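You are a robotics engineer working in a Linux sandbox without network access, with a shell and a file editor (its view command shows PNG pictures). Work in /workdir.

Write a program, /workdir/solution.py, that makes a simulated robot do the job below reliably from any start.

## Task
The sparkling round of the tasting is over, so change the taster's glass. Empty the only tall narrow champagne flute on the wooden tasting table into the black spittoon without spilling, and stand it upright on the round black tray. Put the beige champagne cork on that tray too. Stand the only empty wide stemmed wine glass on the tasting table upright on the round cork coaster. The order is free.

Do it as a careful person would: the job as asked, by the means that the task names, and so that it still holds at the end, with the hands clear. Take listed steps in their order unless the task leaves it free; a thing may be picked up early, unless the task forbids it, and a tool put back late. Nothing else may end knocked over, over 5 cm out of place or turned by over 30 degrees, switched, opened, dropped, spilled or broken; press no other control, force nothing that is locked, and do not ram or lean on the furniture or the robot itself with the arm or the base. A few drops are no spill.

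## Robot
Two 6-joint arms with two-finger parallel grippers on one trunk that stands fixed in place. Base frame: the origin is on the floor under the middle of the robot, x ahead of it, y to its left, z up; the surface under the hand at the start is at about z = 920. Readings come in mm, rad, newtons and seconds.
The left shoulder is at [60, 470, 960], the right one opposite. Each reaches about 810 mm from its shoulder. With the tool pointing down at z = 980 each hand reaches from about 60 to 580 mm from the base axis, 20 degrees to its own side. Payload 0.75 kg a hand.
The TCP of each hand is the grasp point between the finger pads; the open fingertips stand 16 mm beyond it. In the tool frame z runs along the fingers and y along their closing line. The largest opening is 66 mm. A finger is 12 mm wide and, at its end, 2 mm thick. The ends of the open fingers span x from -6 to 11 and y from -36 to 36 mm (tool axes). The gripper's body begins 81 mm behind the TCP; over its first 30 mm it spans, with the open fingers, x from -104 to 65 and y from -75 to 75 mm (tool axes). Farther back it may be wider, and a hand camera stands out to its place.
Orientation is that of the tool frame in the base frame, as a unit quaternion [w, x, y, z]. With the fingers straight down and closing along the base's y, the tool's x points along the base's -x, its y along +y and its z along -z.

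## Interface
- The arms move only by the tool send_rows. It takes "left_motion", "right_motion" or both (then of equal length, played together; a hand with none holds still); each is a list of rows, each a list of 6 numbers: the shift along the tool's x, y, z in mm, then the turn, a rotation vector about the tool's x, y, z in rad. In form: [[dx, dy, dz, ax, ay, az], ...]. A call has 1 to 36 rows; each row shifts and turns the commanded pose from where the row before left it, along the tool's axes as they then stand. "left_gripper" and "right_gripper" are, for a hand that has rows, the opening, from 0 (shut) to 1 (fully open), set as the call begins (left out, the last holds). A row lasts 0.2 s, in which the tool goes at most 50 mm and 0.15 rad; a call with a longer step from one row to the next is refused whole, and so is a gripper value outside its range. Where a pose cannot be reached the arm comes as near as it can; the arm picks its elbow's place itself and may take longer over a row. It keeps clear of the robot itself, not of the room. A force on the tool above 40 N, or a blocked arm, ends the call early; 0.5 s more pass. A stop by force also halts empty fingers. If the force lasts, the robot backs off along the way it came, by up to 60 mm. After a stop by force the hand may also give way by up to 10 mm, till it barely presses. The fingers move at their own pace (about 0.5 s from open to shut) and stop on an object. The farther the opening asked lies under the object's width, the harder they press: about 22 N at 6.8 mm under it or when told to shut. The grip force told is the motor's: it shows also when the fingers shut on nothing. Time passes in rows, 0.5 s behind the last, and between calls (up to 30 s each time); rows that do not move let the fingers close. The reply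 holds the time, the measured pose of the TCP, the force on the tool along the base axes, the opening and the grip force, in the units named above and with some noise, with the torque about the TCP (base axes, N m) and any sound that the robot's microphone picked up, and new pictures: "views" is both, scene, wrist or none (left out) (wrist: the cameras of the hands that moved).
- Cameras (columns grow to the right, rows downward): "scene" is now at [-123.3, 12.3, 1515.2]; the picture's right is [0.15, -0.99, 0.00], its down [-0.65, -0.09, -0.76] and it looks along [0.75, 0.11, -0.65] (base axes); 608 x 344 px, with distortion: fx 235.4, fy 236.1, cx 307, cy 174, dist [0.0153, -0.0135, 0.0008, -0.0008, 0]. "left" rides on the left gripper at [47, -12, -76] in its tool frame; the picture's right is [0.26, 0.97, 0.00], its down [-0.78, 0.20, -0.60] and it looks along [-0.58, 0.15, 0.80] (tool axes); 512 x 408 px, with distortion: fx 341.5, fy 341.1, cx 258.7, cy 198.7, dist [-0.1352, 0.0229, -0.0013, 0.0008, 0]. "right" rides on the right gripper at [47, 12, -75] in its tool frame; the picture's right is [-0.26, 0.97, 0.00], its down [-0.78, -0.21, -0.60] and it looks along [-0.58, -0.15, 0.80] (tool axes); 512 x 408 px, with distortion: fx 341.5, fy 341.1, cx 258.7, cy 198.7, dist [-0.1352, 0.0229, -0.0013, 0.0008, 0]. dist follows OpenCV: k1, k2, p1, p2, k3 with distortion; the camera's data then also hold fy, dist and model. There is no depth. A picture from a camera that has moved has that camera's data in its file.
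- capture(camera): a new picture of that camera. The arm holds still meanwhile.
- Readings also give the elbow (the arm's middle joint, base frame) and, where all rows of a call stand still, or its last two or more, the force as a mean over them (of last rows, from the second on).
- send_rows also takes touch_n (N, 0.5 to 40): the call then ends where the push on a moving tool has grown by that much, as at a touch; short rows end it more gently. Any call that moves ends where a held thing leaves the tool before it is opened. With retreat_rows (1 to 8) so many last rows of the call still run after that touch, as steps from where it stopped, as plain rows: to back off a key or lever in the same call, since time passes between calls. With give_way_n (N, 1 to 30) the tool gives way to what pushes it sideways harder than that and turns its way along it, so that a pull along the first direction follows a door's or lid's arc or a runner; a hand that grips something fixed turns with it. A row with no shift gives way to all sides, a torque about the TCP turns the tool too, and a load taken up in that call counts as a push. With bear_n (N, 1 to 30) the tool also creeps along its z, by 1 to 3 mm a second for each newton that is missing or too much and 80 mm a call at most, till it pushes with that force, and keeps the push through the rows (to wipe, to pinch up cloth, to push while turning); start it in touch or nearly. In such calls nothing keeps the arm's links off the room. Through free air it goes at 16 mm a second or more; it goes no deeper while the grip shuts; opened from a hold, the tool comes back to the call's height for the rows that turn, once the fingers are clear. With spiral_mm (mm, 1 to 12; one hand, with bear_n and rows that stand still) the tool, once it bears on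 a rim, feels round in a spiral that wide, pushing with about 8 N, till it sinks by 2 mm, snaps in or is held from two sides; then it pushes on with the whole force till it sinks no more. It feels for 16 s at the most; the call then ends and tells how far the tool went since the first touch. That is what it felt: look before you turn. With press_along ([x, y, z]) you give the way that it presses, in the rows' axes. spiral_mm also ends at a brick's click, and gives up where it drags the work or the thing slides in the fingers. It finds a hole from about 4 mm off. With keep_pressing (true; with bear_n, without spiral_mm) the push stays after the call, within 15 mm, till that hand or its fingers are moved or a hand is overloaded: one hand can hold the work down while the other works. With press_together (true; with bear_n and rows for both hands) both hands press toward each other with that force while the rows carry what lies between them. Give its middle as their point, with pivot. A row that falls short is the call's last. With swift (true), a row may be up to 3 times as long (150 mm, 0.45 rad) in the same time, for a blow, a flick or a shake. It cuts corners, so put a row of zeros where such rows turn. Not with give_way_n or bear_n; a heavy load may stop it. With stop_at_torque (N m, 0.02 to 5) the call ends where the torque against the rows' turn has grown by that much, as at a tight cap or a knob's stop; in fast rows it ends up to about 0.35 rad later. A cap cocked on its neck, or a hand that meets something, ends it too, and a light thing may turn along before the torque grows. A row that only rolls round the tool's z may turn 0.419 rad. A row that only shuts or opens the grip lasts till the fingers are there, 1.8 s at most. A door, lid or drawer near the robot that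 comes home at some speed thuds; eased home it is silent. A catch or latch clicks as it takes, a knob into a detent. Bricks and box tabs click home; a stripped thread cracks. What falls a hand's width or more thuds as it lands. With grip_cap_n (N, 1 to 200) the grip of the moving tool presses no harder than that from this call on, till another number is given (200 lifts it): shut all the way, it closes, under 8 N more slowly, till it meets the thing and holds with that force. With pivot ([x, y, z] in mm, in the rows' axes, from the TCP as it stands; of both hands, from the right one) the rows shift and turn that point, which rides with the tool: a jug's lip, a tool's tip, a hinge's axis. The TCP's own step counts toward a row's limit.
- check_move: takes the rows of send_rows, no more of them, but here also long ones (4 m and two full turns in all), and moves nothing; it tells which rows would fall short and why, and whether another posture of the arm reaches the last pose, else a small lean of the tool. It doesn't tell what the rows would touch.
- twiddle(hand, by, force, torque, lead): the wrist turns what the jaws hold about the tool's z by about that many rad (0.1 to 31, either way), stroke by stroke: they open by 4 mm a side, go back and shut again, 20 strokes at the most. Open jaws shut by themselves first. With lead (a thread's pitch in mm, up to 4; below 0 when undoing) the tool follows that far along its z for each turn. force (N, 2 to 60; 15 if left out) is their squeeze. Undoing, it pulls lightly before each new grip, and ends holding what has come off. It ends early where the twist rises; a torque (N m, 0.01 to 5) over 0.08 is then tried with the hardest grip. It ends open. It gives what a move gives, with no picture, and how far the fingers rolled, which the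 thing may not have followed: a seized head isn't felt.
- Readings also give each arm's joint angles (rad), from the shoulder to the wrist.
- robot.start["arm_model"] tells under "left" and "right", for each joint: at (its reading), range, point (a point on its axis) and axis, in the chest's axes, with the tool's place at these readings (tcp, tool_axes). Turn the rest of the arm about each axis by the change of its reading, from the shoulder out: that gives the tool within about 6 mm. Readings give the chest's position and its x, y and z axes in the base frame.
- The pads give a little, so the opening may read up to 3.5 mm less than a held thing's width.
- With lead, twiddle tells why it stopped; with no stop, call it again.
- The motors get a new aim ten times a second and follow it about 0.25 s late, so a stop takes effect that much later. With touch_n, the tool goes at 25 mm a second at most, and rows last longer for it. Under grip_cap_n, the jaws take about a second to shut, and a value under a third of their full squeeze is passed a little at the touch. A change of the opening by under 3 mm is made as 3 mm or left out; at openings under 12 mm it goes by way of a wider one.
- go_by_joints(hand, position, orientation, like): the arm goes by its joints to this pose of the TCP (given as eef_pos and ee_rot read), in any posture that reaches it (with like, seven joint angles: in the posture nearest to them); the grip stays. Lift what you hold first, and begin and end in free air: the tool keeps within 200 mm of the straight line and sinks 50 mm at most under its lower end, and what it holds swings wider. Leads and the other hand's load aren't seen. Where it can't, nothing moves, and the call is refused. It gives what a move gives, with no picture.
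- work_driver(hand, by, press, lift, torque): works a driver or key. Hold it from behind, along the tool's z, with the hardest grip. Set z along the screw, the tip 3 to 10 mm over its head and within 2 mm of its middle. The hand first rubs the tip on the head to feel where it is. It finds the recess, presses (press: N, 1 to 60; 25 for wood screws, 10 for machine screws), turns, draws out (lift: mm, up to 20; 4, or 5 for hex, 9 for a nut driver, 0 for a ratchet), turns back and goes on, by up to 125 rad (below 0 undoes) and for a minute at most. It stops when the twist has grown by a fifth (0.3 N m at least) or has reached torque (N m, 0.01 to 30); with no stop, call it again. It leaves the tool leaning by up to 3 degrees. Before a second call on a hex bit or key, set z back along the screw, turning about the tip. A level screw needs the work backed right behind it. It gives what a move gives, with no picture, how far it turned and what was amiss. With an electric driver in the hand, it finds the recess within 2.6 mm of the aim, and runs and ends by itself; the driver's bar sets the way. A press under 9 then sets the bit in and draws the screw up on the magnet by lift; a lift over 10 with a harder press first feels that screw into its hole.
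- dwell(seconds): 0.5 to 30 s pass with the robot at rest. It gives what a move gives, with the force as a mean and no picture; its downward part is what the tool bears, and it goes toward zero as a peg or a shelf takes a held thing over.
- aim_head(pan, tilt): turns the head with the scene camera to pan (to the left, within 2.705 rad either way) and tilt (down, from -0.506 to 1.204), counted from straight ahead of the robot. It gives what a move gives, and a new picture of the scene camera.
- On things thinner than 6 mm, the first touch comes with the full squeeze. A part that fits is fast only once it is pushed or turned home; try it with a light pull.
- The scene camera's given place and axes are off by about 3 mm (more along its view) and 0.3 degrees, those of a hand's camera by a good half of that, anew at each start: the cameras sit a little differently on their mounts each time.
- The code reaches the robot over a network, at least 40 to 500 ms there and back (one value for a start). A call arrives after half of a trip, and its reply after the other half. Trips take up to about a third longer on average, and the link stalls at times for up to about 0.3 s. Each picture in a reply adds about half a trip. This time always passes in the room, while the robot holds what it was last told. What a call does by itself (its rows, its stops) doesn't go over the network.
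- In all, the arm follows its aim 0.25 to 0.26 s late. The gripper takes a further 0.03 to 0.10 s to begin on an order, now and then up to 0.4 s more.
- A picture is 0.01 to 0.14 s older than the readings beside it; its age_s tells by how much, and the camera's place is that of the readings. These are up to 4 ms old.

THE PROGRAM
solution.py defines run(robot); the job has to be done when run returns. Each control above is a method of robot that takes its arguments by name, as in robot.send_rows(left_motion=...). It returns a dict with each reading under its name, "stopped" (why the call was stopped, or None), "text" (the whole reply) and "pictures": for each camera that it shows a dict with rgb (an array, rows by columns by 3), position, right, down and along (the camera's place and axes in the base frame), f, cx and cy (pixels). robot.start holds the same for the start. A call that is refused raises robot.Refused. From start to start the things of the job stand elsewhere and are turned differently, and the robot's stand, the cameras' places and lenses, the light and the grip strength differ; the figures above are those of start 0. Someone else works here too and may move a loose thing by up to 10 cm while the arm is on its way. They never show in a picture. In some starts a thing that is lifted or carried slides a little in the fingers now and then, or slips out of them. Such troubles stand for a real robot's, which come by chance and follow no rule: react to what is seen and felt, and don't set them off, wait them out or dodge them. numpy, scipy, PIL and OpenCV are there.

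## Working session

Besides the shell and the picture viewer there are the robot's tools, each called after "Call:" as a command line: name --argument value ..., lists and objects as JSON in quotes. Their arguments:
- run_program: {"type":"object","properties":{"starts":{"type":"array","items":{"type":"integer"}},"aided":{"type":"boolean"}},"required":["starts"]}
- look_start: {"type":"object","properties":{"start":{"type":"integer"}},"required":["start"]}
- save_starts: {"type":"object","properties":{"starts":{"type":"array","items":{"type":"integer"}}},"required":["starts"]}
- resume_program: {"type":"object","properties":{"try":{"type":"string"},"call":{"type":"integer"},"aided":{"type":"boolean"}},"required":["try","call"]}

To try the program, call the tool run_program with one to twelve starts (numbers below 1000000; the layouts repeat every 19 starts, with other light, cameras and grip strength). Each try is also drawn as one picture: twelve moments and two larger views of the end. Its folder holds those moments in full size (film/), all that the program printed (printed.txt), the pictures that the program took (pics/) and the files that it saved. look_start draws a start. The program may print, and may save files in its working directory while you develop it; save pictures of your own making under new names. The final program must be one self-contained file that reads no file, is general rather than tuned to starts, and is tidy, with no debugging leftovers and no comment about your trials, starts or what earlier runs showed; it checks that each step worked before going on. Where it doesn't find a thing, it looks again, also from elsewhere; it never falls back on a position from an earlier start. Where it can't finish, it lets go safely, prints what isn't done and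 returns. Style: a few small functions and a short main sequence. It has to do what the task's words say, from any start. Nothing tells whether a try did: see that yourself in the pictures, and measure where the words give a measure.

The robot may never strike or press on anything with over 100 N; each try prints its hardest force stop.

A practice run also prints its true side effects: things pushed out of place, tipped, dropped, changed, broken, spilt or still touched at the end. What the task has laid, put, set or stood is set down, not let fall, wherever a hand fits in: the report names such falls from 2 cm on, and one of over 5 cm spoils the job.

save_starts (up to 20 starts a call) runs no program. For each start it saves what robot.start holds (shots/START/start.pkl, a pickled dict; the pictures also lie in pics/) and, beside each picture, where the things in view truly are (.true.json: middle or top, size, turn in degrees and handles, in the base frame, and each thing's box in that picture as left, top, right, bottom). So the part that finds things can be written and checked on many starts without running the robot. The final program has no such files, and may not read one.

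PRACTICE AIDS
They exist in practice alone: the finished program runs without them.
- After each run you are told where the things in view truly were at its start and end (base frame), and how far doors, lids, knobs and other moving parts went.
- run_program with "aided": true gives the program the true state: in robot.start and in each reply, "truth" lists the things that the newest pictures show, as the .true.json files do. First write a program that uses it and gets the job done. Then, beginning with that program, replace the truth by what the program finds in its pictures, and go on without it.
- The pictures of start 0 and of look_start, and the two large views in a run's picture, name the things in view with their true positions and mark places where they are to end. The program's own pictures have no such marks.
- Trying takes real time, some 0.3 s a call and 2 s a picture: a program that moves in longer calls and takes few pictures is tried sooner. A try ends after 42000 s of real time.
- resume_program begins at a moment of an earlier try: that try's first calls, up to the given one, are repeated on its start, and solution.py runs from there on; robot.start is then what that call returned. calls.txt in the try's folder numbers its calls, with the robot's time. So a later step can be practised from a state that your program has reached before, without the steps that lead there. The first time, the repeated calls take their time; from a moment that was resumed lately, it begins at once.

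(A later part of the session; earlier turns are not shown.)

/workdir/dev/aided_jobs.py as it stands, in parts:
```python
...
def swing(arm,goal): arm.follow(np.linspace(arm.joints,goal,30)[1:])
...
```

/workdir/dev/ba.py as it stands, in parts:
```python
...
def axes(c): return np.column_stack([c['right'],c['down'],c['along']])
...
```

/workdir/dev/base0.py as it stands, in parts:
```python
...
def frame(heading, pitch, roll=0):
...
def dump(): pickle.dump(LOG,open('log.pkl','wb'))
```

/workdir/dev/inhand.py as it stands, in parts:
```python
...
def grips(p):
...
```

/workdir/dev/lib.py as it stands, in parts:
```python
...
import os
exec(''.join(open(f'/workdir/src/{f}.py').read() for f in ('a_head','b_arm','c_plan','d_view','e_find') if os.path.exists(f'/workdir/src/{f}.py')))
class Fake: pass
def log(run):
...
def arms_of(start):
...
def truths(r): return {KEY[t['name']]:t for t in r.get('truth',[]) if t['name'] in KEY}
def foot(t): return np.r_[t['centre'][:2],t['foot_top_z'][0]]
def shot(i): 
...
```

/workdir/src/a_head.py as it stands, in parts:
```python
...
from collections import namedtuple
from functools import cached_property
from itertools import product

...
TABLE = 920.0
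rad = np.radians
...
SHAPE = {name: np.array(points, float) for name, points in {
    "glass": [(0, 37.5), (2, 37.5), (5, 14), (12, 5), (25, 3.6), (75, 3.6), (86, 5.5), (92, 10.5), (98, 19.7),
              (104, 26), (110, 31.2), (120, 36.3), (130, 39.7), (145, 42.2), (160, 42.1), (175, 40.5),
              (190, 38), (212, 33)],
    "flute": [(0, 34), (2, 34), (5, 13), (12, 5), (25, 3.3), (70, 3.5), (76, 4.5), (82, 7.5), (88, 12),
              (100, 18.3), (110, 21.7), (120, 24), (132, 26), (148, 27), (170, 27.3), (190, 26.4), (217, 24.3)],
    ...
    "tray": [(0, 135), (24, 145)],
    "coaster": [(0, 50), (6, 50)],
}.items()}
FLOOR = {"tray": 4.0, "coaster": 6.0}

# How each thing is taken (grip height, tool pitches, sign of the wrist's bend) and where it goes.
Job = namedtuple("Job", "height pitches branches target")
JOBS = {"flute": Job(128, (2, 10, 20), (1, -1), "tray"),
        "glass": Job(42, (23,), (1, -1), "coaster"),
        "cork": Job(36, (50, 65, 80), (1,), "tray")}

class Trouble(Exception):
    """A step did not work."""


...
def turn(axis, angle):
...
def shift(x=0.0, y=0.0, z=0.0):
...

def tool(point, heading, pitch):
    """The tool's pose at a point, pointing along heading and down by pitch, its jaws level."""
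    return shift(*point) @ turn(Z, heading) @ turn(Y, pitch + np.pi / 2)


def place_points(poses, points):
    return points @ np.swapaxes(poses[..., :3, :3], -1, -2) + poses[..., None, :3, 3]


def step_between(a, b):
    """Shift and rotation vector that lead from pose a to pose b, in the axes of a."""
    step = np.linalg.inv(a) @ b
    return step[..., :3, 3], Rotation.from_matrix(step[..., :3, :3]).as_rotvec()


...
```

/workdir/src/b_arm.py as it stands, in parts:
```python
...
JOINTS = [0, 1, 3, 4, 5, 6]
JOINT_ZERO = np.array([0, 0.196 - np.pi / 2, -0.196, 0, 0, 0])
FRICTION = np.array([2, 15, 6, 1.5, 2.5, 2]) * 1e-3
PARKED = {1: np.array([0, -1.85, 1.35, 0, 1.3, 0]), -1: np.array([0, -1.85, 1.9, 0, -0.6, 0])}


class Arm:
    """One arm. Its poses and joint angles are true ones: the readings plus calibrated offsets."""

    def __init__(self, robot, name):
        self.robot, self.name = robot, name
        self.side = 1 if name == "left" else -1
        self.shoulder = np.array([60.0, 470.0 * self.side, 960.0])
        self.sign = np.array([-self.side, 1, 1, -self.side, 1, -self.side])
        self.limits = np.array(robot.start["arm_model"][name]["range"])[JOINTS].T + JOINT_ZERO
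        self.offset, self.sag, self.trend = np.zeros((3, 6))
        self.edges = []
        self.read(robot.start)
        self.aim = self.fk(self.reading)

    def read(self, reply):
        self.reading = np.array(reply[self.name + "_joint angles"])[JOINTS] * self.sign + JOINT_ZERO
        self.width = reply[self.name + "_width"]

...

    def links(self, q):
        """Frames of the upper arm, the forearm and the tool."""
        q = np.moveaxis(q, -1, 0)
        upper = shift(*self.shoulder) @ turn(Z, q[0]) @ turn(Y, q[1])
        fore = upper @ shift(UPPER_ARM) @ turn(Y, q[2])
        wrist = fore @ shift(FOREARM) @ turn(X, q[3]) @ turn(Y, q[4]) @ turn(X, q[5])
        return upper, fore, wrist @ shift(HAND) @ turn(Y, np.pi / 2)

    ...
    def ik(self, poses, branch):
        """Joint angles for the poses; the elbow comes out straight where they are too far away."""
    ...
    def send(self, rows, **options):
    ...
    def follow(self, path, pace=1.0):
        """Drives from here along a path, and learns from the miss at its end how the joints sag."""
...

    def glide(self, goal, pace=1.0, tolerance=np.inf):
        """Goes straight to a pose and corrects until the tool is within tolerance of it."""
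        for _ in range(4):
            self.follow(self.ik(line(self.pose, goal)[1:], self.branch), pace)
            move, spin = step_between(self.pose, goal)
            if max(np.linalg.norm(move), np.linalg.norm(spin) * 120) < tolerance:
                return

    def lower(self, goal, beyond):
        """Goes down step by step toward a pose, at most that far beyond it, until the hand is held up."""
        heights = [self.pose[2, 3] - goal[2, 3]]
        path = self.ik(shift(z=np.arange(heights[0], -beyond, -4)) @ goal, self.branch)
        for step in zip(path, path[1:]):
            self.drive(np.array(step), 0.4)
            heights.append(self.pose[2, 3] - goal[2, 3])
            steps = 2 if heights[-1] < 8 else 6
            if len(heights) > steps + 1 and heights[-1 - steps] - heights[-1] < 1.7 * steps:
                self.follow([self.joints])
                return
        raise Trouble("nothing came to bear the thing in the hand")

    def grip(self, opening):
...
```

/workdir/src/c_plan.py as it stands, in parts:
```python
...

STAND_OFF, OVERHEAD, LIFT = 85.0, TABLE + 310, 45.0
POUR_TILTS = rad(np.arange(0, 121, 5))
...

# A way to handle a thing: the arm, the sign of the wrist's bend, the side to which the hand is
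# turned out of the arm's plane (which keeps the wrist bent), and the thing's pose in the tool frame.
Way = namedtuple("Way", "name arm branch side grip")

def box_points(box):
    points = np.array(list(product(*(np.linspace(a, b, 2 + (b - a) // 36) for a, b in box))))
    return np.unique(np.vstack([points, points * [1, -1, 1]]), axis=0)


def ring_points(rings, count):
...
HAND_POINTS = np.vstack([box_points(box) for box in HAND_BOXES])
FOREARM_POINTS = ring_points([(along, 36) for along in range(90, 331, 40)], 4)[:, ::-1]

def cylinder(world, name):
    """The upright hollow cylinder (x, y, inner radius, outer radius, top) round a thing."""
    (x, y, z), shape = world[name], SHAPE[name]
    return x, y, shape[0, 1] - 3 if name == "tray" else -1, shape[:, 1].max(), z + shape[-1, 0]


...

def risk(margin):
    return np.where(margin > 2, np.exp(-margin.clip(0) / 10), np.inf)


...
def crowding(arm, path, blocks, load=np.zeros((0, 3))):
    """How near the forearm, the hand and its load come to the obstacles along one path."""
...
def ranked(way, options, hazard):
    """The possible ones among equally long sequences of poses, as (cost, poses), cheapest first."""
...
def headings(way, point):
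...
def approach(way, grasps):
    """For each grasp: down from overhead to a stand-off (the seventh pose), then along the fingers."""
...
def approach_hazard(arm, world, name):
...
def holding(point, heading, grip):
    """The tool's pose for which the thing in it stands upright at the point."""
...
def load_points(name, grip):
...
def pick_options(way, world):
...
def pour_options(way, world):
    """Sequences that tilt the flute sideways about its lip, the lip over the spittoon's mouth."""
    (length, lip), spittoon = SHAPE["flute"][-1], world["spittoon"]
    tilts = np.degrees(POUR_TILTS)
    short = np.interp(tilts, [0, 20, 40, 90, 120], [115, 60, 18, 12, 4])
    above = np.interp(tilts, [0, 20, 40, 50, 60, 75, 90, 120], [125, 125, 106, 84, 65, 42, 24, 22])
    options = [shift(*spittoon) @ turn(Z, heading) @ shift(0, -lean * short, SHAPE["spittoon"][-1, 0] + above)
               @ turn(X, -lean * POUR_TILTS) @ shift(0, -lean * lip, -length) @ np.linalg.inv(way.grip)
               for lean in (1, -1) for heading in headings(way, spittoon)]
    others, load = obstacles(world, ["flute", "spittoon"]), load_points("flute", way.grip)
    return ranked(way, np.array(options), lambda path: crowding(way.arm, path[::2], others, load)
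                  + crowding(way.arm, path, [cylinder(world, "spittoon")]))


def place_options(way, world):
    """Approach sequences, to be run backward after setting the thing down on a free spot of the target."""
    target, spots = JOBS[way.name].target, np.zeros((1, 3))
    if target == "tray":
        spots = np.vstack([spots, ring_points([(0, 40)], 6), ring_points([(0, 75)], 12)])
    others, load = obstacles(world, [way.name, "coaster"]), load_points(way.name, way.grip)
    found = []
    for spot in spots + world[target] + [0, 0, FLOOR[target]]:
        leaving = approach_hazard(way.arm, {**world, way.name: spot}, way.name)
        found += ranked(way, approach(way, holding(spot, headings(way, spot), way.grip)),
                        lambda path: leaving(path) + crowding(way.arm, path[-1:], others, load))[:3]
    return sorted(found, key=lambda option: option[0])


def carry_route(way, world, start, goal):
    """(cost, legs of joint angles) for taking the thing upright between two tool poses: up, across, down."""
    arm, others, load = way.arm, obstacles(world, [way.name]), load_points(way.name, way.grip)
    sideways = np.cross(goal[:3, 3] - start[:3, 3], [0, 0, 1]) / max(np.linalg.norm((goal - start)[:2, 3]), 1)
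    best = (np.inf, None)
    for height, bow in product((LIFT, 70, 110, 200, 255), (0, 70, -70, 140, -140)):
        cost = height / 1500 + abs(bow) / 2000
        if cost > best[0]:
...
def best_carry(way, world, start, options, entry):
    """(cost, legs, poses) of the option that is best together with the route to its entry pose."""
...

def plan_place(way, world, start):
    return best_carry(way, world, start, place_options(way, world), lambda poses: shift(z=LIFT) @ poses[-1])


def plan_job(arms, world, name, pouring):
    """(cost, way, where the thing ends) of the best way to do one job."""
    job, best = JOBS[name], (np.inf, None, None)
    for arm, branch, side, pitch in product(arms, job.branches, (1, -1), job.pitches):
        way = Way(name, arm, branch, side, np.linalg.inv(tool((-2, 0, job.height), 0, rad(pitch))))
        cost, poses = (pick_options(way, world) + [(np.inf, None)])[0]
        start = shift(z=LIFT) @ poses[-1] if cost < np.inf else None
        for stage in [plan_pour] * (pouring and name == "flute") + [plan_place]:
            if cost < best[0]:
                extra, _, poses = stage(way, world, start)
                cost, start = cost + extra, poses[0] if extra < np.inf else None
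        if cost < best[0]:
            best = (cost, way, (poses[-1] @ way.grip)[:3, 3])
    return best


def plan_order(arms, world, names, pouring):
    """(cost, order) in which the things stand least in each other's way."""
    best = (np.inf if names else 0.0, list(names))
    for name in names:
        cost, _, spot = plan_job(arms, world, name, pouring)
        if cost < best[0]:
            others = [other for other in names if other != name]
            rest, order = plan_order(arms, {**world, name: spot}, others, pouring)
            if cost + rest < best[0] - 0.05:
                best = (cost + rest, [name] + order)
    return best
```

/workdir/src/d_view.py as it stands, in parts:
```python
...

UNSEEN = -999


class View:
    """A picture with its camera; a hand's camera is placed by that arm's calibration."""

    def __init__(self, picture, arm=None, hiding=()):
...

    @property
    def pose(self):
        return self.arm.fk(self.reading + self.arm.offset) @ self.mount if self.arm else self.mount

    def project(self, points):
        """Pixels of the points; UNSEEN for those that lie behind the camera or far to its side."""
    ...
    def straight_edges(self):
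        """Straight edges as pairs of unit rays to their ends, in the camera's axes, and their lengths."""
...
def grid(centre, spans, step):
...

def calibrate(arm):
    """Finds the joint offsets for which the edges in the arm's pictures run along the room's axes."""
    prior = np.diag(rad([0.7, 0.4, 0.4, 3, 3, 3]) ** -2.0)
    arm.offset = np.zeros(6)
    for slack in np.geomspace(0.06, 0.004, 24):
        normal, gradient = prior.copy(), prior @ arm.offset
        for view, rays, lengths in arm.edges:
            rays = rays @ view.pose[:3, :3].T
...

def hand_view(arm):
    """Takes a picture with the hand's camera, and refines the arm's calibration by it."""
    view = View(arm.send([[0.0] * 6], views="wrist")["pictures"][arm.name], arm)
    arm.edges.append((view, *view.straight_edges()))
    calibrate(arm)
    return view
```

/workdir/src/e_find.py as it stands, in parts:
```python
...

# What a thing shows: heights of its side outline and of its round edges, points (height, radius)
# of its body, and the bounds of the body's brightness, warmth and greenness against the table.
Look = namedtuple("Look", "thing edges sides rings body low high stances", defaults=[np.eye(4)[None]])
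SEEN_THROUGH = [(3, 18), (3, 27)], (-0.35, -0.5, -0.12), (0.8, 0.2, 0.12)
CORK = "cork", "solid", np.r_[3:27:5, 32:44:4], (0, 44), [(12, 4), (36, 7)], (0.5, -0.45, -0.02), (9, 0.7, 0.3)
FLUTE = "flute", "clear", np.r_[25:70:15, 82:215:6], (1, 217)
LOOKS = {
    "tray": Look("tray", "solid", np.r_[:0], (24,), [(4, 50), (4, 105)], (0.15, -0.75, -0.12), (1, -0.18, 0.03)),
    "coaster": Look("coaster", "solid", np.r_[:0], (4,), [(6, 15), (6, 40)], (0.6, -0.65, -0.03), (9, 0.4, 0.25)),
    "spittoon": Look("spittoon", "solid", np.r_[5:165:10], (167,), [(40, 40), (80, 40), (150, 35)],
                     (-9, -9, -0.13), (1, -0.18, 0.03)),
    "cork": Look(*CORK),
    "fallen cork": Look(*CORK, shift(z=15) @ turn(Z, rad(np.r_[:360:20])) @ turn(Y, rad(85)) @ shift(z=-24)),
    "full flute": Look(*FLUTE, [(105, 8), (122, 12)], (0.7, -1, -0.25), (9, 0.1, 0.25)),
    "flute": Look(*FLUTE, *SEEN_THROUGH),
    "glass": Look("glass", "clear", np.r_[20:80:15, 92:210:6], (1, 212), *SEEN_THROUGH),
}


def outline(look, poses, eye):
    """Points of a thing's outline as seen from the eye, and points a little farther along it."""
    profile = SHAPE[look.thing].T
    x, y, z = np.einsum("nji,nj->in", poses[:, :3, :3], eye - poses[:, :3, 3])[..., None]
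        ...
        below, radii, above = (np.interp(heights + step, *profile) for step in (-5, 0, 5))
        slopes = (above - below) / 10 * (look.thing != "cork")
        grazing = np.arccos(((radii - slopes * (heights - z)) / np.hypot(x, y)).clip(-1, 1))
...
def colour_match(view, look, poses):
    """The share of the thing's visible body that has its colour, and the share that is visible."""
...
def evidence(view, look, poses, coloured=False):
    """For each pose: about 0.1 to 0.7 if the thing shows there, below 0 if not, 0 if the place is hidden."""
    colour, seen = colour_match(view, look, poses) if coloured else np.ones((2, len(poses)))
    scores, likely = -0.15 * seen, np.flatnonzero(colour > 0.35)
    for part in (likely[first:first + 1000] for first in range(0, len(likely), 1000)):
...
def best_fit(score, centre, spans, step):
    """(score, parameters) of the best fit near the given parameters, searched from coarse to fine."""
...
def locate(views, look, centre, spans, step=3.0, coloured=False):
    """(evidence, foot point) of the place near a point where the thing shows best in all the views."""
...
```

View /workdir/v/a.png

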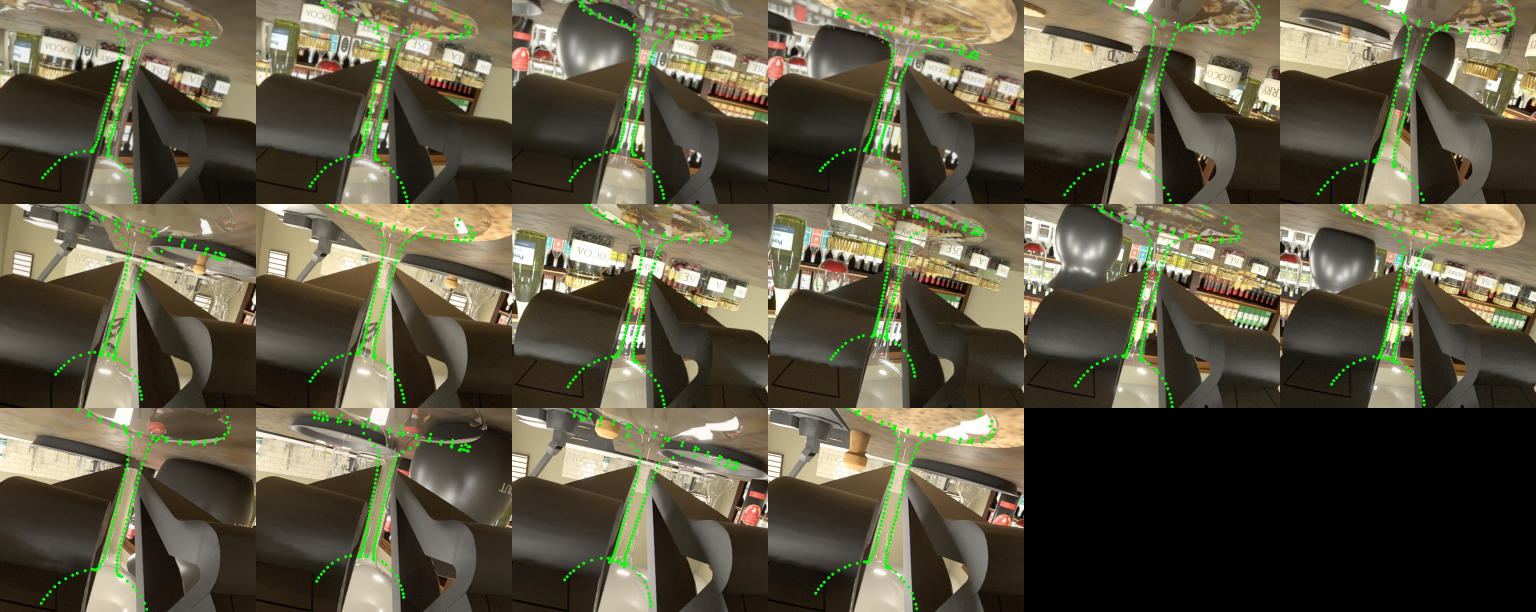

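```bash
cd /workdir; cp -r src src_old; python3 - <<'E'
def sub(f,a,b,n=1):
    s=open(f).read(); assert a in s,(f,a); open(f,'w').write(s.replace(a,b) if n==0 else s.replace(a,b,n))
def between(f,a,b,new):
    s=open(f).read(); i=s.index(a); j=s.index(b,i) if b else len(s); open(f,'w').write(s[:i]+new+s[j:])
f='src/a_head.py'
sub(f,'''    "coaster": [(0, 50), (6, 50)],
}.items()}
''','''    "coaster": [(0, 50), (6, 50)],
    "jar": [(0, 27), (48, 27), (54, 23), (67, 23)],
}.items()}
SHAPE["full flute"], SHAPE["fallen cork"] = SHAPE["flute"], SHAPE["cork"]
''')
between(f,'JOBS = ','\n\nclass Trouble','''JOBS = {"full flute": Job(128, (2, 10, 20), (1, -1), "tray"),
        "flute": Job(128, (2, 10, 20), (1, -1), "tray"),
        "glass": Job(42, (23,), (1, -1), "coaster"),
        "cork": Job(36, (50, 65, 80), (1,), "tray"),
        "fallen cork": Job(21, (85, 70), (1,), "tray")}
''')
between(f,'def tool(','def place_points','''def gripped(ahead, aside, height, pitch, roll):
    """A thing's pose in the frame of a tool that grips it at a height while pointing down by pitch."""
    return turn(Y, -pitch - np.pi / 2) @ turn(X, roll) @ shift(ahead, aside, -height)


''')
f='src/b_arm.py'
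sub(f,'''        self.edges = []
''','')
sub(f,'''    def glide(self''','''    def swing(self, degrees):
        """Goes by the joints to a posture given for the left arm, which the right arm mirrors."""
        self.follow(np.linspace(self.joints, rad(degrees) * self.sign * [-1, 1, 1, -1, 1, -1], 30)[1:])

    def park(self, branch):
        if self.branch != branch:
            self.swing(PARKED[self.branch])
        self.swing(PARKED[branch])

    def glide(self''')
between(f,'PARKED =','\n\n\nclass Arm','PARKED = {1: (0, -106, 77, 0, 75, 0), -1: (0, -106, 109, 0, -34, 0)}')
sub(f,'''                self.follow([self.joints])
                return
        raise Trouble("nothing came to bear the thing in the hand")
''','''                break
        self.follow([self.joints])
''')
sub(f,'''    def links(self''','''    @property
    def holds(self):
        return 2 < self.width < 62

    def links(self''')
f='src/c_plan.py'
sub(f,'TABLE + 310, 45.0','TABLE + 310, 90.0')
between(f,'def cylinder(','def risk','''def cylinder(name, point):
    """The upright hollow cylinder (x, y, inner radius, outer radius, top) round a thing."""
    (x, y, z), shape = point, SHAPE[name]
    return x, y, shape[0, 1] - 3 if name == "tray" else -1, shape[:, 1].max(), z + shape[-1, 0]


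def obstacles(world, without=()):
    """Cylinders round the things, and a wide one for the crowded back of the table behind them."""
    blocks = {name: cylinder(name.rstrip("0123456789"), point) for name, point in world.items()}
    back = max(x + outer for x, _, _, outer, _ in blocks.values()) + 40
    return [block for name, block in blocks.items() if name not in without] + [(back + 9e3, 0, -1, 9e3, OVERHEAD)]


''')
sub(f,'[125, 125, 106,','[138, 130, 106,')
sub(f,'obstacles(world, ["flute", "spittoon"]), load_points("flute", way.grip)','obstacles(world, [way.name, "spittoon"]), load_points(way.name, way.grip)')
sub(f,'[cylinder(world, "spittoon")]','[cylinder("spittoon", spittoon)]')
between(f,'def place_options','def carry_route','''def target_spots(world, target):
    spots = ring_points([(0, 0)], 1)
    if target == "tray":
        spots = np.vstack([spots, ring_points([(0, 40)], 6), ring_points([(0, 75)], 12)])
    return spots + world[target] + [0, 0, FLOOR[target]]


def place_options(way, world, spots):
    """Approach sequences, to be run backward after setting the thing down on one of the spots."""
    others, load = obstacles(world, [way.name, "coaster"]), load_points(way.name, way.grip)
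    found = []
    for spot in spots:
        leaving = approach_hazard(way.arm, {**world, way.name: spot}, way.name)
        found += ranked(way, approach(way, holding(spot, headings(way, spot), way.grip)),
                        lambda path: leaving(path) + crowding(way.arm, path[-1:], others, load))[:3]
    return sorted(found, key=lambda option: option[0])


''')
sub(f,'''    arm, others, load = way.arm, obstacles(world, [way.name]), load_points(way.name, way.grip)
''','''    arm, others = way.arm, obstacles(world, [way.name])
    load = np.vstack([load_points(way.name, way.grip @ shift(z=-slide)) for slide in (0, 40)])
''')
sub(f,'(LIFT, 70, 110, 200, 255)','(LIFT, 125, 170, 255)')
between(f,'def plan_place(',None,'''def plan_place(way, world, start):
    options = place_options(way, world, target_spots(world, JOBS[way.name].target))
    return best_carry(way, world, start, options, lambda poses: shift(z=LIFT) @ poses[-1])


def plan_return(way, world, start):
    options = place_options(way, world, [world[way.name]])
    return best_carry(way, world, start, options, lambda poses: shift(z=LIFT) @ poses[-1])


def plan_job(arms, world, name):
    """(cost, way, where the thing ends) of the best way to do one job."""
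    job, best = JOBS[name], (np.inf, None, None)
    for arm, branch, side, pitch in product(arms, job.branches, (1, -1), job.pitches):
        way = Way(name, arm, branch, side, gripped(2, 0, job.height, rad(pitch), 0))
        cost, poses = (pick_options(way, world) + [(np.inf, None)])[0]
        start = shift(z=LIFT) @ poses[-1] if cost < np.inf else None
        for stage in [plan_pour] * (name == "full flute") + [plan_place]:
            if cost < best[0]:
                extra, _, poses = stage(way, world, start)
                cost, start = cost + extra, poses[0] if extra < np.inf else None
        if cost < best[0]:
            best = (cost, way, (poses[-1] @ way.grip)[:3, 3])
    return best


def plan_next(arms, world, names):
    """(cost, way) for the first job of the order in which the things stand least in each other's way."""
    best = (20.0 * len(names), None)
    for name in names:
        cost, way, spot = plan_job(arms, world, name)
        if cost < best[0]:
            cost += plan_next(arms, {**world, name: spot}, [other for other in names if other != name])[0]
        if cost < best[0] - 0.05:
            best = (cost, way)
    return best


''')
f='src/d_view.py'
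between(f,'def calibrate(arm)','    prior =','''def hand_view(arm):
    return View(arm.send([[0.0] * 6], views="wrist")["pictures"][arm.name], arm)


def views_from(arm, postures):
    """Pictures by the hand's camera from these postures; the arm ends parked."""
    views = []
    for posture in postures:
        arm.swing(posture)
        views.append(hand_view(arm))
    arm.park(1)
    return views


def scene_view(arms, load=np.zeros((0, 3))):
    """A picture of the table by the head's camera, without what the arms and their load hide."""
    hiding = [load]
    for _, fore, hand in (arm.links(arm.joints) for arm in arms):
        hiding += [place_points(fore, FOREARM_POINTS), place_points(hand, HAND_POINTS)]
    return View(arms[0].robot.aim_head(pan=0.1, tilt=0.7)["pictures"]["scene"], hiding=hiding)


def calibrate(arm, views):
    """Finds the joint offsets for which the edges in the arm's pictures run along the room's axes."""
    edges = [(view, *view.straight_edges()) for view in views]
''')
sub(f,'rad([0.7, 0.4, 0.4, 3, 3, 3])','rad([1, 0.4, 0.4, 3, 3, 3])')
sub(f,'''    arm.offset = np.zeros(6)
''','')
sub(f,'in arm.edges:','in edges:')
between(f,'\n\ndef hand_view(arm):\n    """Takes',None,'\n\n')
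sub(f,'UNSEEN = -999\n','''UNSEEN = -999
FACING_ROOM = [(-60, -120, 95, 90, 90, 45), (-60, -120, 95, 75, 30, -160), (-10, -120, 95, 0, 55, 0),
               (40, -120, 95, -90, 30, -135), (40, -120, 95, -90, 90, -15)]
FACING_TABLE = np.array([(15, -125, 95, 0, 48, 160), (-5, -125, 95, 0, 48, 160), (-25, -125, 95, 0, 48, 160),
                         (-45, -120, 92, 0, 45, 160)])
''')
f='src/e_find.py'
between(f,'# What a thing shows','def outline','''# What a thing shows: heights of its side outline and of its round edges, points (height, radius)
# of its body, and the bounds of the body's brightness, warmth and greenness against the table.
Look = namedtuple("Look", "shape edges sides rings body low high stances", defaults=[np.eye(4)[None]])
SEEN_THROUGH = [(3, 18), (3, 27)], (-0.35, -0.5, -0.12), (0.8, 0.2, 0.12)
CORK = "cork", "solid", np.r_[3:27:5, 32:44:4], (0, 44), [(12, 4), (36, 7)], (0.5, -0.45, -0.02), (9, 0.7, 0.3)
FLUTE = "flute", "clear", np.r_[25:70:15, 82:215:6], (1, 217)
LOOKS = {
    "tray": Look("tray", "solid", np.r_[:0], (24,), [(4, 50), (4, 105)], (0.15, -0.75, -0.12), (1, -0.18, 0.03)),
    "coaster": Look("coaster", "solid", np.r_[:0], (4,), [(6, 15), (6, 40)], (0.6, -0.65, -0.03), (9, 0.4, 0.25)),
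    "spittoon": Look("spittoon", "solid", np.r_[5:165:10], (167,), [(40, 40), (80, 40), (150, 35)],
                     (-9, -9, -0.13), (1, -0.18, 0.03)),
    "full flute": Look(*FLUTE, [(105, 8), (122, 12)], (0.7, -1, -0.25), (9, 0.1, 0.25)),
    "flute": Look(*FLUTE, *SEEN_THROUGH),
    "glass": Look("glass", "clear", np.r_[20:80:15, 92:210:6], (1, 212), *SEEN_THROUGH),
    "cork": Look(*CORK),
    "fallen cork": Look(*CORK, shift(z=15) @ turn(Z, rad(np.r_[:360:20])) @ turn(Y, rad(85)) @ shift(z=-24)),
    "jar": Look("jar", "solid", np.r_[5:50:5], (67,), [(67, 6), (67, 14)], (0.4, -0.3, 0.05), (9, 1.2, 0.5)),
}
HELD_FLUTE = LOOKS["flute"]._replace(sides=np.r_[70:215:2.5], rings=(217,))


''')
sub(f,'SHAPE[look.thing]','SHAPE[look.shape]'); sub(f,'look.thing != "cork"','look.shape != "cork"')
E
cat src/d_view.py | tail -32; cat >> src/e_find.py <<'E'


def supported(world, points):
    """The points, set down on the table, the tray or the coaster."""
    points = points * [1, 1, 0] + [0, 0, TABLE]
    for name in FLOOR.keys() & world.keys():
        points[np.linalg.norm(points - world[name], axis=1) < SHAPE[name][0, 1], 2] += FLOOR[name]
    return points


def sightings(views, name, world, near=None):
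    """The free places where a thing shows, clearest first: all over the table, or near its last place."""
    look, centre, spans = LOOKS[name], *(((480, 20, 0), (250, 580, 0)) if near is None else (near, (128, 128, 0)))
    places = supported(world if name in JOBS else {}, grid(centre, spans, 4))
    coloured = (places[:, 2] == TABLE) | (name not in ("flute", "glass"))
    scores = np.max([sum(cv2.dilate(evidence(view, look, shift(*places.T) @ stance, coloured)
                                    .reshape(spans[0] // 4 * 2 + 1, -1), np.ones((5, 5))).ravel() for view in views)
                     for stance in look.stances], 0)
    for other, point in world.items():
        if not (name in JOBS and other in FLOOR):
            scores[apart(places, point) < SHAPE[name][0, 1] + SHAPE[other][0, 1] - 15] = 0
    if near is not None:
        scores[apart(places, near) < 20] *= 1.6
    while scores.max() > CLEARLY[name]:
        place = places[scores.argmax()]
        print(name, place, scores.max())
        yield locate(views, look, place, (9, 9, 0))[1]
        scores[apart(places, place) < 45] = 0
E
```

```text
def scene_view(arms, load=np.zeros((0, 3))):
    """A picture of the table by the head's camera, without what the arms and their load hide."""
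    hiding = [load]
    for _, fore, hand in (arm.links(arm.joints) for arm in arms):
        hiding += [place_points(fore, FOREARM_POINTS), place_points(hand, HAND_POINTS)]
    return View(arms[0].robot.aim_head(pan=0.1, tilt=0.7)["pictures"]["scene"], hiding=hiding)


def calibrate(arm, views):
    """Finds the joint offsets for which the edges in the arm's pictures run along the room's axes."""
    edges = [(view, *view.straight_edges()) for view in views]
    prior = np.diag(rad([1, 0.4, 0.4, 3, 3, 3]) ** -2.0)
    for slack in np.geomspace(0.06, 0.004, 24):
        normal, gradient = prior.copy(), prior @ arm.offset
        for view, rays, lengths in edges:
            rays = rays @ view.pose[:3, :3].T
            planes = unit(np.cross(rays[:, 0], rays[:, 1]))
            gain = 1 / np.sqrt(1 - unit(rays.sum(1)) ** 2).clip(0.25)
            axis = np.abs(planes * gain).argmin(1)
            gain = np.choose(axis, gain.T)
            miss, slope = np.choose(axis, planes.T) * gain, np.cross(planes, np.eye(3)[axis]) * gain[:, None]
            noise = np.hypot(slack, 0.35 / lengths)
            weight = 1 / (noise + miss ** 2 / (4 * noise)) ** 2
            evidence = slope.T @ (slope * weight[:, None])
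            discount = np.linalg.inv(np.eye(3) + evidence * rad(0.35) ** 2)
            q = view.reading + arm.offset
            axes = step_between(arm.fk(q), arm.fk(q + 1e-4 * np.eye(6)))[1] @ arm.fk(q)[:3, :3].T / 1e-4
            normal += axes @ discount @ evidence @ axes.T
            gradient += axes @ discount @ slope.T @ (weight * miss)
        arm.offset = arm.offset - np.linalg.solve(normal, gradient)
```

```bash
cd /workdir; python3 - <<'E'
def sub(f,a,b,n=1):
    s=open(f).read(); assert a in s,(f,a); open(f,'w').write(s.replace(a,b) if n==0 else s.replace(a,b,n))
def between(f,a,b,new):
    s=open(f).read(); i=s.index(a); j=s.index(b,i) if b else len(s); open(f,'w').write(s[:i]+new+s[j:])
f='src/a_head.py'
sub(f,'from functools','from dataclasses import dataclass\nfrom functools'); sub(f,'import product','import islice, product')
sub(f,'def step_between','''def apart(a, b):
    return np.linalg.norm((a - b)[..., :2], axis=-1)


def step_between''')
f='src/b_arm.py'
sub(f,'''        self.sign = np.array([-self.side, 1, 1, -self.side, 1, -self.side])
''','''        self.mirror = np.array([self.side, 1, 1, self.side, 1, self.side])
''')
sub(f,'[JOINTS] * self.sign + JOINT_ZERO','[JOINTS] * JOINT_SIGN * self.mirror + JOINT_ZERO')
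sub(f,'rad(degrees) * self.sign * [-1, 1, 1, -1, 1, -1]','rad(degrees) * self.mirror')
sub(f,'JOINT_ZERO = ','JOINT_SIGN = np.array([-1, 1, 1, -1, 1, -1])\nJOINT_ZERO = ')
sub(f,'    def swing(','''    def retreat(self, poses, pace):
        """Goes back along a sequence of poses, from the nearest one to the first."""
        path = self.ik(poses, self.branch)
        self.follow(path[np.linalg.norm(path - self.joints, axis=1).argmin()::-1], pace)

    def swing(''')
sub(f,'''    def swing(self, degrees):
        """Goes by the joints to a posture given for the left arm, which the right arm mirrors."""
        self.follow(np.linspace(self.joints, rad(degrees) * self.mirror, 30)[1:])

    def park(self, branch):
        if self.branch != branch:
            self.swing(PARKED[self.branch])
        self.swing(PARKED[branch])
''','''    def swing(self, joints):
        self.follow(np.linspace(self.joints, joints, 30)[1:])

    def park(self, branch):
        if self.branch != branch:
            self.swing(PARKED[self.branch])
        self.swing(PARKED[branch])
''')
sub(f,'{1: (0, -106, 77, 0, 75, 0), -1: (0, -106, 109, 0, -34, 0)}','{1: rad([0, -106, 77, 0, 75, 0]), -1: rad([0, -106, 109, 0, -34, 0])}')
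sub('src/d_view.py','arm.swing(posture)','arm.swing(rad(posture) * arm.mirror)')
sub('src/d_view.py','UNSEEN = -999\n','UNSEEN = -999\n\n# Postures (degrees, for the left arm) in which the hand\'s camera sees the room ahead or the table.\n')
sub('src/d_view.py','''(-45, -120, 92, 0, 45, 160)])
''','''(-45, -120, 92, 0, 45, 160)])
FACING_TABLE_NEARER = FACING_TABLE + (-10, 15, -10, 0, 10, 0)
''')
f='src/c_plan.py'
between(f,'# A way to handle','def box_points','''
@dataclass
class Way:
    """A way to handle a thing: the arm, the sign of the wrist's bend, the side to which the hand is
    turned out of the arm's plane (which keeps the wrist bent), and the thing's pose in the tool frame."""
    name: str
    arm: Arm
    branch: int
    side: int
    grip: np.ndarray


''')
between(f,'    blocks = {name','def risk','''    blocks = [(name, cylinder(name, point)) for name in world for point in np.reshape(world[name], (-1, 3))]
    back = max(x + outer for _, (x, _, _, outer, _) in blocks) + 40
    return [block for name, block in blocks if name not in without] + [(back + 9e3, 0, -1, 9e3, OVERHEAD)]


''')
f='src/e_find.py'
sub(f,'HELD_FLUTE =','''CLEARLY = {"tray": 0.4, "coaster": 0.35, "spittoon": 0.25, "full flute": 0.3, "flute": 0.2, "glass": 0.2,
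           "cork": 0.5, "fallen cork": 0.5, "jar": 0.4}
STATES = [("tray",), ("coaster",), ("spittoon",), ("full flute", "flute"), ("glass",), ("cork", "fallen cork")]
HELD_FLUTE =''')
sub(f,'np.linalg.norm(points - world[name], axis=1) <','apart(points, world[name]) <')
sub(f,"        print(name, place, scores.max())\n","")
open(f,'a').write('''

def recognise(views, known):
    """Where the things stand, under the names of the states that they are in."""
    world = {}
    for states in STATES:
        last = [known[name] for name in states if name in known]
        world.update(islice(((name, place) for near in last + [None] for name in states
                             for place in sightings(views, name, world, near)), 1))
    return {**world, "jar": list(sightings(views, "jar", world))}


def unseen(world):
    return [states[-1] for states in STATES if not any(name in world for name in states)]


def survey(arms, known):
    """Looks over the table with all cameras, and again from elsewhere if a thing isn't found."""
    views = []
    for postures in (FACING_TABLE, FACING_TABLE_NEARER):
        views += [view for arm in arms for view in views_from(arm, postures)] + [scene_view(arms)]
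        world = recognise(views, known)
        if not unseen(world):
            break
    return world


''')
open('src/f_jobs.py','w').write('''# ---------------------------------------------------------------- the steps of a job

def confirm(arms, way, world, name):
    """Looks whether a thing is still at its place; if not, notes the new one."""
    load = place_points(way.arm.pose, load_points(way.name, way.grip)) if way.arm.holds else np.zeros((0, 3))
    seen = next(sightings([scene_view(arms, load)], name, {}, world[name]), world[name])
    if apart(seen, world[name]) < 25:
        return True
    world[name] = seen
    return False


def withdraw(way, grasp):
    """Opens the hand, draws it back from a grasp and parks the arm."""
    way.arm.grip(1)
    way.arm.retreat(approach(way, grasp[None])[0], 0.6)
    way.arm.park(1)


def fetch(way, world):
    """Goes to the thing, corrects the grasp by two close looks on the way in, and grips."""
    arm, point, views = way.arm, world[way.name], []
    poses = pick_options(way, world)[0][1]
    path, grasp = arm.ik(poses[:7], way.branch), poses[-1]
    arm.park(way.branch)
    try:
        arm.swing(path[0])
        arm.follow(path)
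        for distance in (STAND_OFF, 45):
            arm.glide(grasp @ shift(z=-distance), 0.5, 2)
            views.append(hand_view(arm))
            score, seen = locate(views, LOOKS[way.name], point, (24, 24, 6), 2)
            if score < 0.075 * len(views):
                raise Trouble(f"the {way.name} is not where it was seen")
            grasp = shift(*seen - point) @ poses[-1]
        arm.glide(grasp, 0.5, 1.5)
        arm.grip(0)
        if not arm.holds:
            raise Trouble(f"the fingers missed the {way.name}")
    except Trouble:
        withdraw(way, grasp)
        raise
    world[way.name] = seen


def check_hold(way):
    """Makes sure that the thing is in the hand. A flute is looked at; returns how far it has slid."""
    before, view = way.grip, hand_view(way.arm)
    if not way.arm.holds:
        raise Trouble(f"the {way.name} has slipped out of the fingers")
    if "flute" in way.name:
        scale = np.array([1, 0.5, 1, rad(1), rad(0.5)])
        centre = (0, 0, JOBS[way.name].height + 36, -np.degrees(np.arcsin(before[2, 2])), 0)
        score, fit = best_fit(lambda fits: evidence(view, HELD_FLUTE, way.arm.pose @ gripped(*(fits * scale).T)),
                              centre, (6, 6, 48, 18, 3), 3.0)
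        if score > 0.12:
            way.grip = gripped(*fit * scale * (1, 0, 1, 1, 0))
    return np.linalg.norm(way.grip[:3, 3] - before[:3, 3])


def lift(way):
    way.arm.glide(shift(z=LIFT) @ way.arm.pose, 0.4)
    if check_hold(way) > 25:
        raise Trouble(f"the {way.name} has slipped in the fingers")


def carry(arms, way, world, stage, target=None):
    """Takes the thing to where a stage begins, anew if it slides or the target moves; returns the stage's poses."""
    for _ in range(4):
        _, legs, poses = stage(way, world, way.arm.pose)
        if legs is None:
            break
        course = poses @ way.grip
        for leg in legs:
            if np.ptp(leg, axis=0).max() > 0.02:
                way.arm.follow(leg, 0.6)
        if check_hold(way) < 15 and (target is None or confirm(arms, way, world, target)):
            return course @ np.linalg.inv(way.grip)
    raise Trouble(f"there is no way to take the {way.name} on")


def pour(way, poses):
    """Tilts the flute over the spittoon, lets it drain, and rights it again."""
    arm = way.arm
    path = arm.ik(poses, way.branch)
    try:
        arm.glide(poses[0], 0.5, 3)
        arm.follow(path[:9], 0.6)
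        arm.glide(poses[8], 0.5, 2)
        arm.follow(path[9:], 0.3)
        arm.robot.dwell(seconds=2)
    finally:
        arm.retreat(poses, 0.7)


def set_down(way, world, goal):
    """Lowers the thing until it stands, lets go and leaves."""
    way.arm.glide(shift(z=52) @ goal, 0.4, 2)
    way.arm.lower(goal, 20)
    world[way.name] = (goal @ way.grip)[:3, 3]
    withdraw(way, way.arm.pose)


def put_back(arms, way, world):
    """Ends a job that went wrong: sets down what is still held, if possible where it came from."""
    try:
        goal = carry(arms, way, world, plan_return)[-1]
    except Trouble:
        goal = shift(z=TABLE - (way.arm.pose @ way.grip)[2, 3]) @ way.arm.pose
    if way.arm.holds:
        set_down(way, world, goal)
    else:
        withdraw(way, way.arm.pose)


def do_job(arms, way, world):
    fetch(way, world)
    try:
        lift(way)
        if way.name == "full flute":
            pour(way, carry(arms, way, world, plan_pour, "spittoon"))
            way.name, world["flute"] = "flute", world.pop("full flute")
        set_down(way, world, carry(arms, way, world, plan_place, JOBS[way.name].target)[-1])
    except Trouble:
        put_back(arms, way, world)
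        raise


def unfinished(world):
    """The things that are seen, but not on their targets or still full."""
    room = {"tray": 115, "coaster": 11}
    return [name for name, job in JOBS.items() if name in world and (
        name == "full flute" or job.target not in world or apart(world[name], world[job.target]) > room[job.target])]


def run(robot):
    arms, world = [Arm(robot, name) for name in ("left", "right")], {}
    for arm in arms:
        calibrate(arm, views_from(arm, FACING_ROOM))
    for attempts_left in range(8, -1, -1):
        world = survey(arms, world)
        _, way = plan_next(arms, world, unfinished(world))
        if way is None or not attempts_left:
            break
        try:
            do_job(arms, way, world)
        except Trouble as trouble:
            print("Trouble:", trouble)
    print("Not done:", unfinished(world) or "nothing", "- not found:", unseen(world) or "nothing")
''')
E
sed -i "s/('a_head','b_arm','c_plan','d_view','e_find')/('a_head','b_arm','c_plan','d_view','e_find','f_jobs')/" dev/lib.py; cat dev/plantest.py
```

```text
import sys,time; sys.path.insert(0,'/workdir/dev')
import common as C
exec(''.join(open(f'/workdir/src/{f}.py').read() for f in ('a_head','b_arm','c_plan')))
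class Fake: pass
def world_of(s):
    t=C.truth(s); t['spittoon']=t.pop('spit')
    w={k:np.r_[v[:2],TABLE] for k,v in t.items()}; w['clutter']=[(*j['centre'][:2],-1,27,987) for j in C.things(s) if j['name']=='aroma jar']; return w
if __name__=='__main__':
  for s in map(int,sys.argv[1:]) if sys.argv[1:] else range(19):
    r=Fake(); r.start=C.load(s); arms=[Arm(r,'left'),Arm(r,'right')]
    w=world_of(s); t0=time.time()
    c,order=plan_order(arms,w,list(JOBS),True); out=f'{s} {c:.2f} {time.time()-t0:.0f}s'
    for n in order:
        c,way,spot=plan_job(arms,w,n,True)
        if way is None: out+=f' | {n} NONE'; continue
        out+=f' | {n} {way.arm.name[0]}{way.branch} s{way.side} p{np.degrees(np.arcsin(-way.grip[2,2])):.0f} {c:.2f}'; w[n]=spot
    print(out,flush=True)
```

```bash
cd /workdir; python3 - <<'E'
s=open('src/c_plan.py').read()
s=s.replace('''    job, best = JOBS[name], (np.inf, None, None)
''','''    job, best = JOBS[name], (np.inf, None, None)
    if job.target not in world or (name == "full flute" and "spittoon" not in world):
        return best
''');open('src/c_plan.py','w').write(s)
E
cat > dev/plantest.py <<'E'
from lib import *
def world_of(i):
    s,t,T=shot(i); w={k:np.r_[v['centre'][:2],TABLE] for k,v in t.items()}; w['full flute']=w.pop('flute')
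    w['jar']=[np.r_[j['centre'][:2],TABLE] for j in T if j['name']=='aroma jar']; return s,w
if __name__=='__main__':
  for i in map(int,sys.argv[1:]):
    s,w=world_of(i); arms=list(arms_of(s).values()); t0=time.time(); out=f'{i}'
    while unfinished(w):
        c,way=plan_next(arms,w,unfinished(w))
        if way is None: out+=f' | {unfinished(w)} NONE'; break
        n=way.name; c,way,spot=plan_job(arms,w,n)
        out+=f' | {n} {way.arm.name[0]}{way.branch} s{way.side} p{np.degrees(np.arcsin(-way.grip[2,2])):.0f} {c:.2f}'; del w[n]; w[n.replace('full ','')]=spot
    print(out,f'{time.time()-t0:.0f}s',flush=True)
E
export OMP_NUM_THREADS=1; (python3 dev/plantest.py 0 2 4 6 8 10 12 14 16 18 > /tmp/a.txt & python3 dev/plantest.py 1 3 5 7 9 11 13 15 17 >/tmp/b.txt; wait); cat /tmp/a.txt /tmp/b.txt | sort -n
```

```text
0 | cork r1 s-1 p50 0.15 | full flute l-1 s1 p2 1.03 | glass l1 s1 p23 0.24 18s
1 | full flute l-1 s1 p2 1.29 | glass l1 s-1 p23 0.19 | cork r1 s1 p50 0.30 10s
2 | full flute l-1 s1 p2 0.77 | cork l1 s1 p50 0.21 | glass l1 s-1 p23 0.24 21s
3 | glass l1 s-1 p23 0.19 | cork r1 s1 p50 0.15 | full flute r1 s1 p2 0.71 28s
4 | full flute l1 s1 p2 1.34 | glass l1 s1 p23 0.27 | cork r1 s-1 p50 0.20 19s
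5 | cork r1 s-1 p50 0.15 | full flute l-1 s1 p2 0.84 | glass l1 s1 p23 0.18 14s
6 | full flute r1 s1 p2 0.65 | glass l1 s1 p23 0.18 | cork r1 s1 p50 0.27 22s
7 | full flute l-1 s1 p2 0.88 | glass l1 s1 p23 0.19 | cork r1 s1 p50 0.24 16s
8 | full flute r1 s1 p2 0.72 | glass l1 s1 p23 0.19 | cork r1 s1 p50 0.19 23s
9 | full flute r1 s1 p2 0.64 | glass l1 s1 p23 0.18 | cork r1 s1 p50 0.27 18s
10 | full flute l-1 s1 p2 0.65 | cork l1 s-1 p50 0.61 | glass l1 s1 p23 0.22 12s
11 | glass l1 s-1 p23 0.22 | cork r1 s1 p50 0.15 | full flute r1 s1 p2 0.72 32s
12 | cork r1 s-1 p50 0.14 | full flute l-1 s1 p2 1.00 | glass l1 s-1 p23 0.19 21s
13 | cork r1 s-1 p50 0.17 | full flute r1 s1 p2 0.74 | glass l1 s1 p23 0.18 22s
14 | full flute l-1 s1 p2 0.85 | glass l1 s1 p23 0.26 | cork r1 s1 p50 0.33 16s
15 | full flute l-1 s1 p2 0.93 | glass l1 s1 p23 0.26 | cork r1 s-1 p50 0.20 19s
16 | full flute l-1 s1 p2 0.77 | glass l1 s1 p23 0.26 | cork l1 s1 p50 0.21 18s
17 | full flute l-1 s1 p10 1.01 | cork l1 s1 p50 0.46 | glass l1 s1 p23 0.25 21s
18 | full flute r1 s1 p2 0.63 | glass l1 s1 p23 0.18 | cork r1 s1 p50 0.18 24s
```

```bash
cd /workdir; df -h . | tail -1; cat > dev/tap.py <<'E'


import pickle, sys, time
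np.set_printoptions(precision=0, suppress=True, linewidth=200)
KEY={'champagne flute':'flute','spittoon':'spittoon','round tray':'tray','champagne cork':'cork','white wine glass':'glass','coaster':'coaster'}
LOG=[]; TRUTH={}; NOTES=[]
def where():
    f=sys._getframe(2); names=[]; thing=''
    while f:
        n=f.f_code.co_name
        if n in('survey','fetch','lift','carry','check_hold','confirm','pour','set_down','withdraw','put_back','lower','grip','park'): names.append(n)
        if 'way' in f.f_locals and n=='do_job': thing=f.f_locals['way'].name
        f=f.f_back
    return (thing+' '+'/'.join(names[::-1])).strip() or 'calibrate'
class Tap:
    def __init__(s,robot): s.robot=robot; s.start=robot.start; s.Refused=robot.Refused; s.note('start','start',{},robot.start)
    def note(s,tag,name,kw,r):
        for t in r.get('truth',[]):
            if t['name'] in KEY:
                n=KEY[t['name']]
                if n in TRUTH and n not in tag and 'survey' not in tag and np.linalg.norm(np.subtract(t['centre'],TRUTH[n]['centre']))>8: print('EVENT',len(LOG),tag,n,TRUTH[n]['centre'],t['centre'],t['tilt'])
                TRUTH[n]=t
        LOG.append((tag,name,kw,r))
    def __getattr__(s,name):
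        def f(**kw):
            r=getattr(s.robot,name)(**kw); s.note(where(),name,kw,r); return r
        return f
def _wrap(name,after):
    inner=globals()[name]
    def outer(*a):
        out=inner(*a); after(out,*a); return out
    globals()[name]=outer
def _survey(w,arms,known):
    NOTES.append((len(LOG),dict(known),dict(w)))
    o=f"S{len(LOG)} j{len(w['jar'])}"
    for n,p in w.items():
        t=TRUTH.get(n.split()[-1])
        if n!='jar' and t and (apart(p,np.array(t['centre']))>5 or t['tilt']>8): o+=f" {n}{(p-t['centre'])[:2]}"+(f"t{t['tilt']}" if t['tilt']>8 else '')
    print(o,*unseen(w),'todo',*unfinished(w))
def _hold(d,way):
    t=TRUTH.get(way.name.split()[-1]); M=way.arm.pose
    if t:
        e=(M@way.grip@[0,0,SHAPE[way.name][-1,0]/2,1])[:3]-t['centre']
        if np.abs(e).max()>6 or t['tilt']>4 or d>8: print('  H',len(LOG),way.name,way.arm.name[0],e,'t',t['tilt'],'w',way.arm.width,'d',round(d))
_wrap('survey',_survey); _wrap('check_hold',_hold)
_run=run
def run(robot):
    try: _run(Tap(robot))
    finally: pickle.dump(LOG,open('log.pkl','wb')); pickle.dump(NOTES,open('notes.pkl','wb')); print('calls',len(LOG),'cpu',round(time.process_time()))
E
cat > dev/build.sh <<'E'
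#!/bin/bash
cd /workdir; cat src/a_head.py src/b_arm.py src/c_plan.py src/d_view.py src/e_find.py src/f_jobs.py > solution.py
[ "$1" = tap ] && cat dev/tap.py >> solution.py
python3 -m pyflakes solution.py 2>/dev/null; python3 -c "import ast;ast.parse(open('/workdir/solution.py').read())"; wc -l solution.py
E
chmod +x dev/build.sh; dev/build.sh tap
cat > dev/old_surv.py <<'E'
from lib import *
np.set_printoptions(precision=0, suppress=True, linewidth=200)
for run in sys.argv[1:]:
    L=log(run); A=arms_of(L[0][3]); views=[]; cal={h:[] for h in A}; T={}
    for i,(tag,name,kw,r) in enumerate(L[:30]):
        T.update(truths(r))
        for a in A.values(): a.read(r)
        for k,p in r.get('pictures',{}).items():
            if tag.startswith('look'): v=View(p,A[k]); cal[k].append(v); views+=[v]*(tag!='look3')
            if tag=='survey': views.append(View(p))
    for h in A: calibrate(A[h],cal[h])
    t0=time.time(); w=recognise(views,{})
    print(run,round(time.time()-t0),{n:(p-foot(T[n.split()[-1]]))[:2] for n,p in w.items() if n!='jar'},np.array(w['jar'])[:,:2].tolist() if w['jar'] else 0)
E
python3 dev/old_surv.py 015_start108 015_start107 011_start100
```

```text
/dev/vda        252G  2.7G   79G   4% /
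959 solution.pyTraceback (most recent call last):
  File "/workdir/dev/old_surv.py", line 12, in <module>
    t0=time.time(); w=recognise(views,{})
                      ~~~~~~~~~^^^^^^^^^^
  File "<string>", line 742, in recognise
  File "<string>", line 743, in <genexpr>
  File "<string>", line 723, in sightings
  File "<string>", line 723, in <genexpr>
  File "<string>", line 676, in evidence
ValueError: The truth value of an array with more than one element is ambiguous. Use a.any() or a.all()
```

```bash
cd /workdir; python3 - <<'E'
s=open('src/e_find.py').read()
s=s.replace('''    colour, seen = colour_match(view, look, poses) if coloured else np.ones((2, len(poses)))
''','''    colour, seen = np.ones((2, len(poses)))
    if np.any(coloured) and view.tones is not None:
        colour, seen = np.where(coloured, colour_match(view, look, poses), 1)
''');open('src/e_find.py','w').write(s)
E
dev/build.sh tap; python3 dev/old_surv.py 015_start108 015_start107 011_start100
```

```text
961 solution.py
015_start108 6 {'tray': array([5., 9.]), 'coaster': array([1., 2.]), 'spittoon': array([-0.,  4.]), 'full flute': array([-0.,  4.]), 'glass': array([2., 4.]), 'cork': array([1., 4.])} [[558.625, 281.625], [560.25, 203.125], [562.375, 359.75], [565.0, 437.75]]
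015_start107 6 {'tray': array([5., 4.]), 'coaster': array([2., 4.]), 'spittoon': array([2., 4.]), 'full flute': array([2., 3.]), 'glass': array([0., 5.]), 'cork': array([2., 5.])} [[560.875, 333.375], [562.5, 410.375]]
011_start100 6 {'tray': array([-1.,  1.]), 'coaster': array([0., 5.]), 'spittoon': array([-2.,  4.]), 'full flute': array([0., 4.]), 'glass': array([0., 4.]), 'cork': array([-1.,  4.])} [[556.125, 335.5], [559.375, 414.25]]
```

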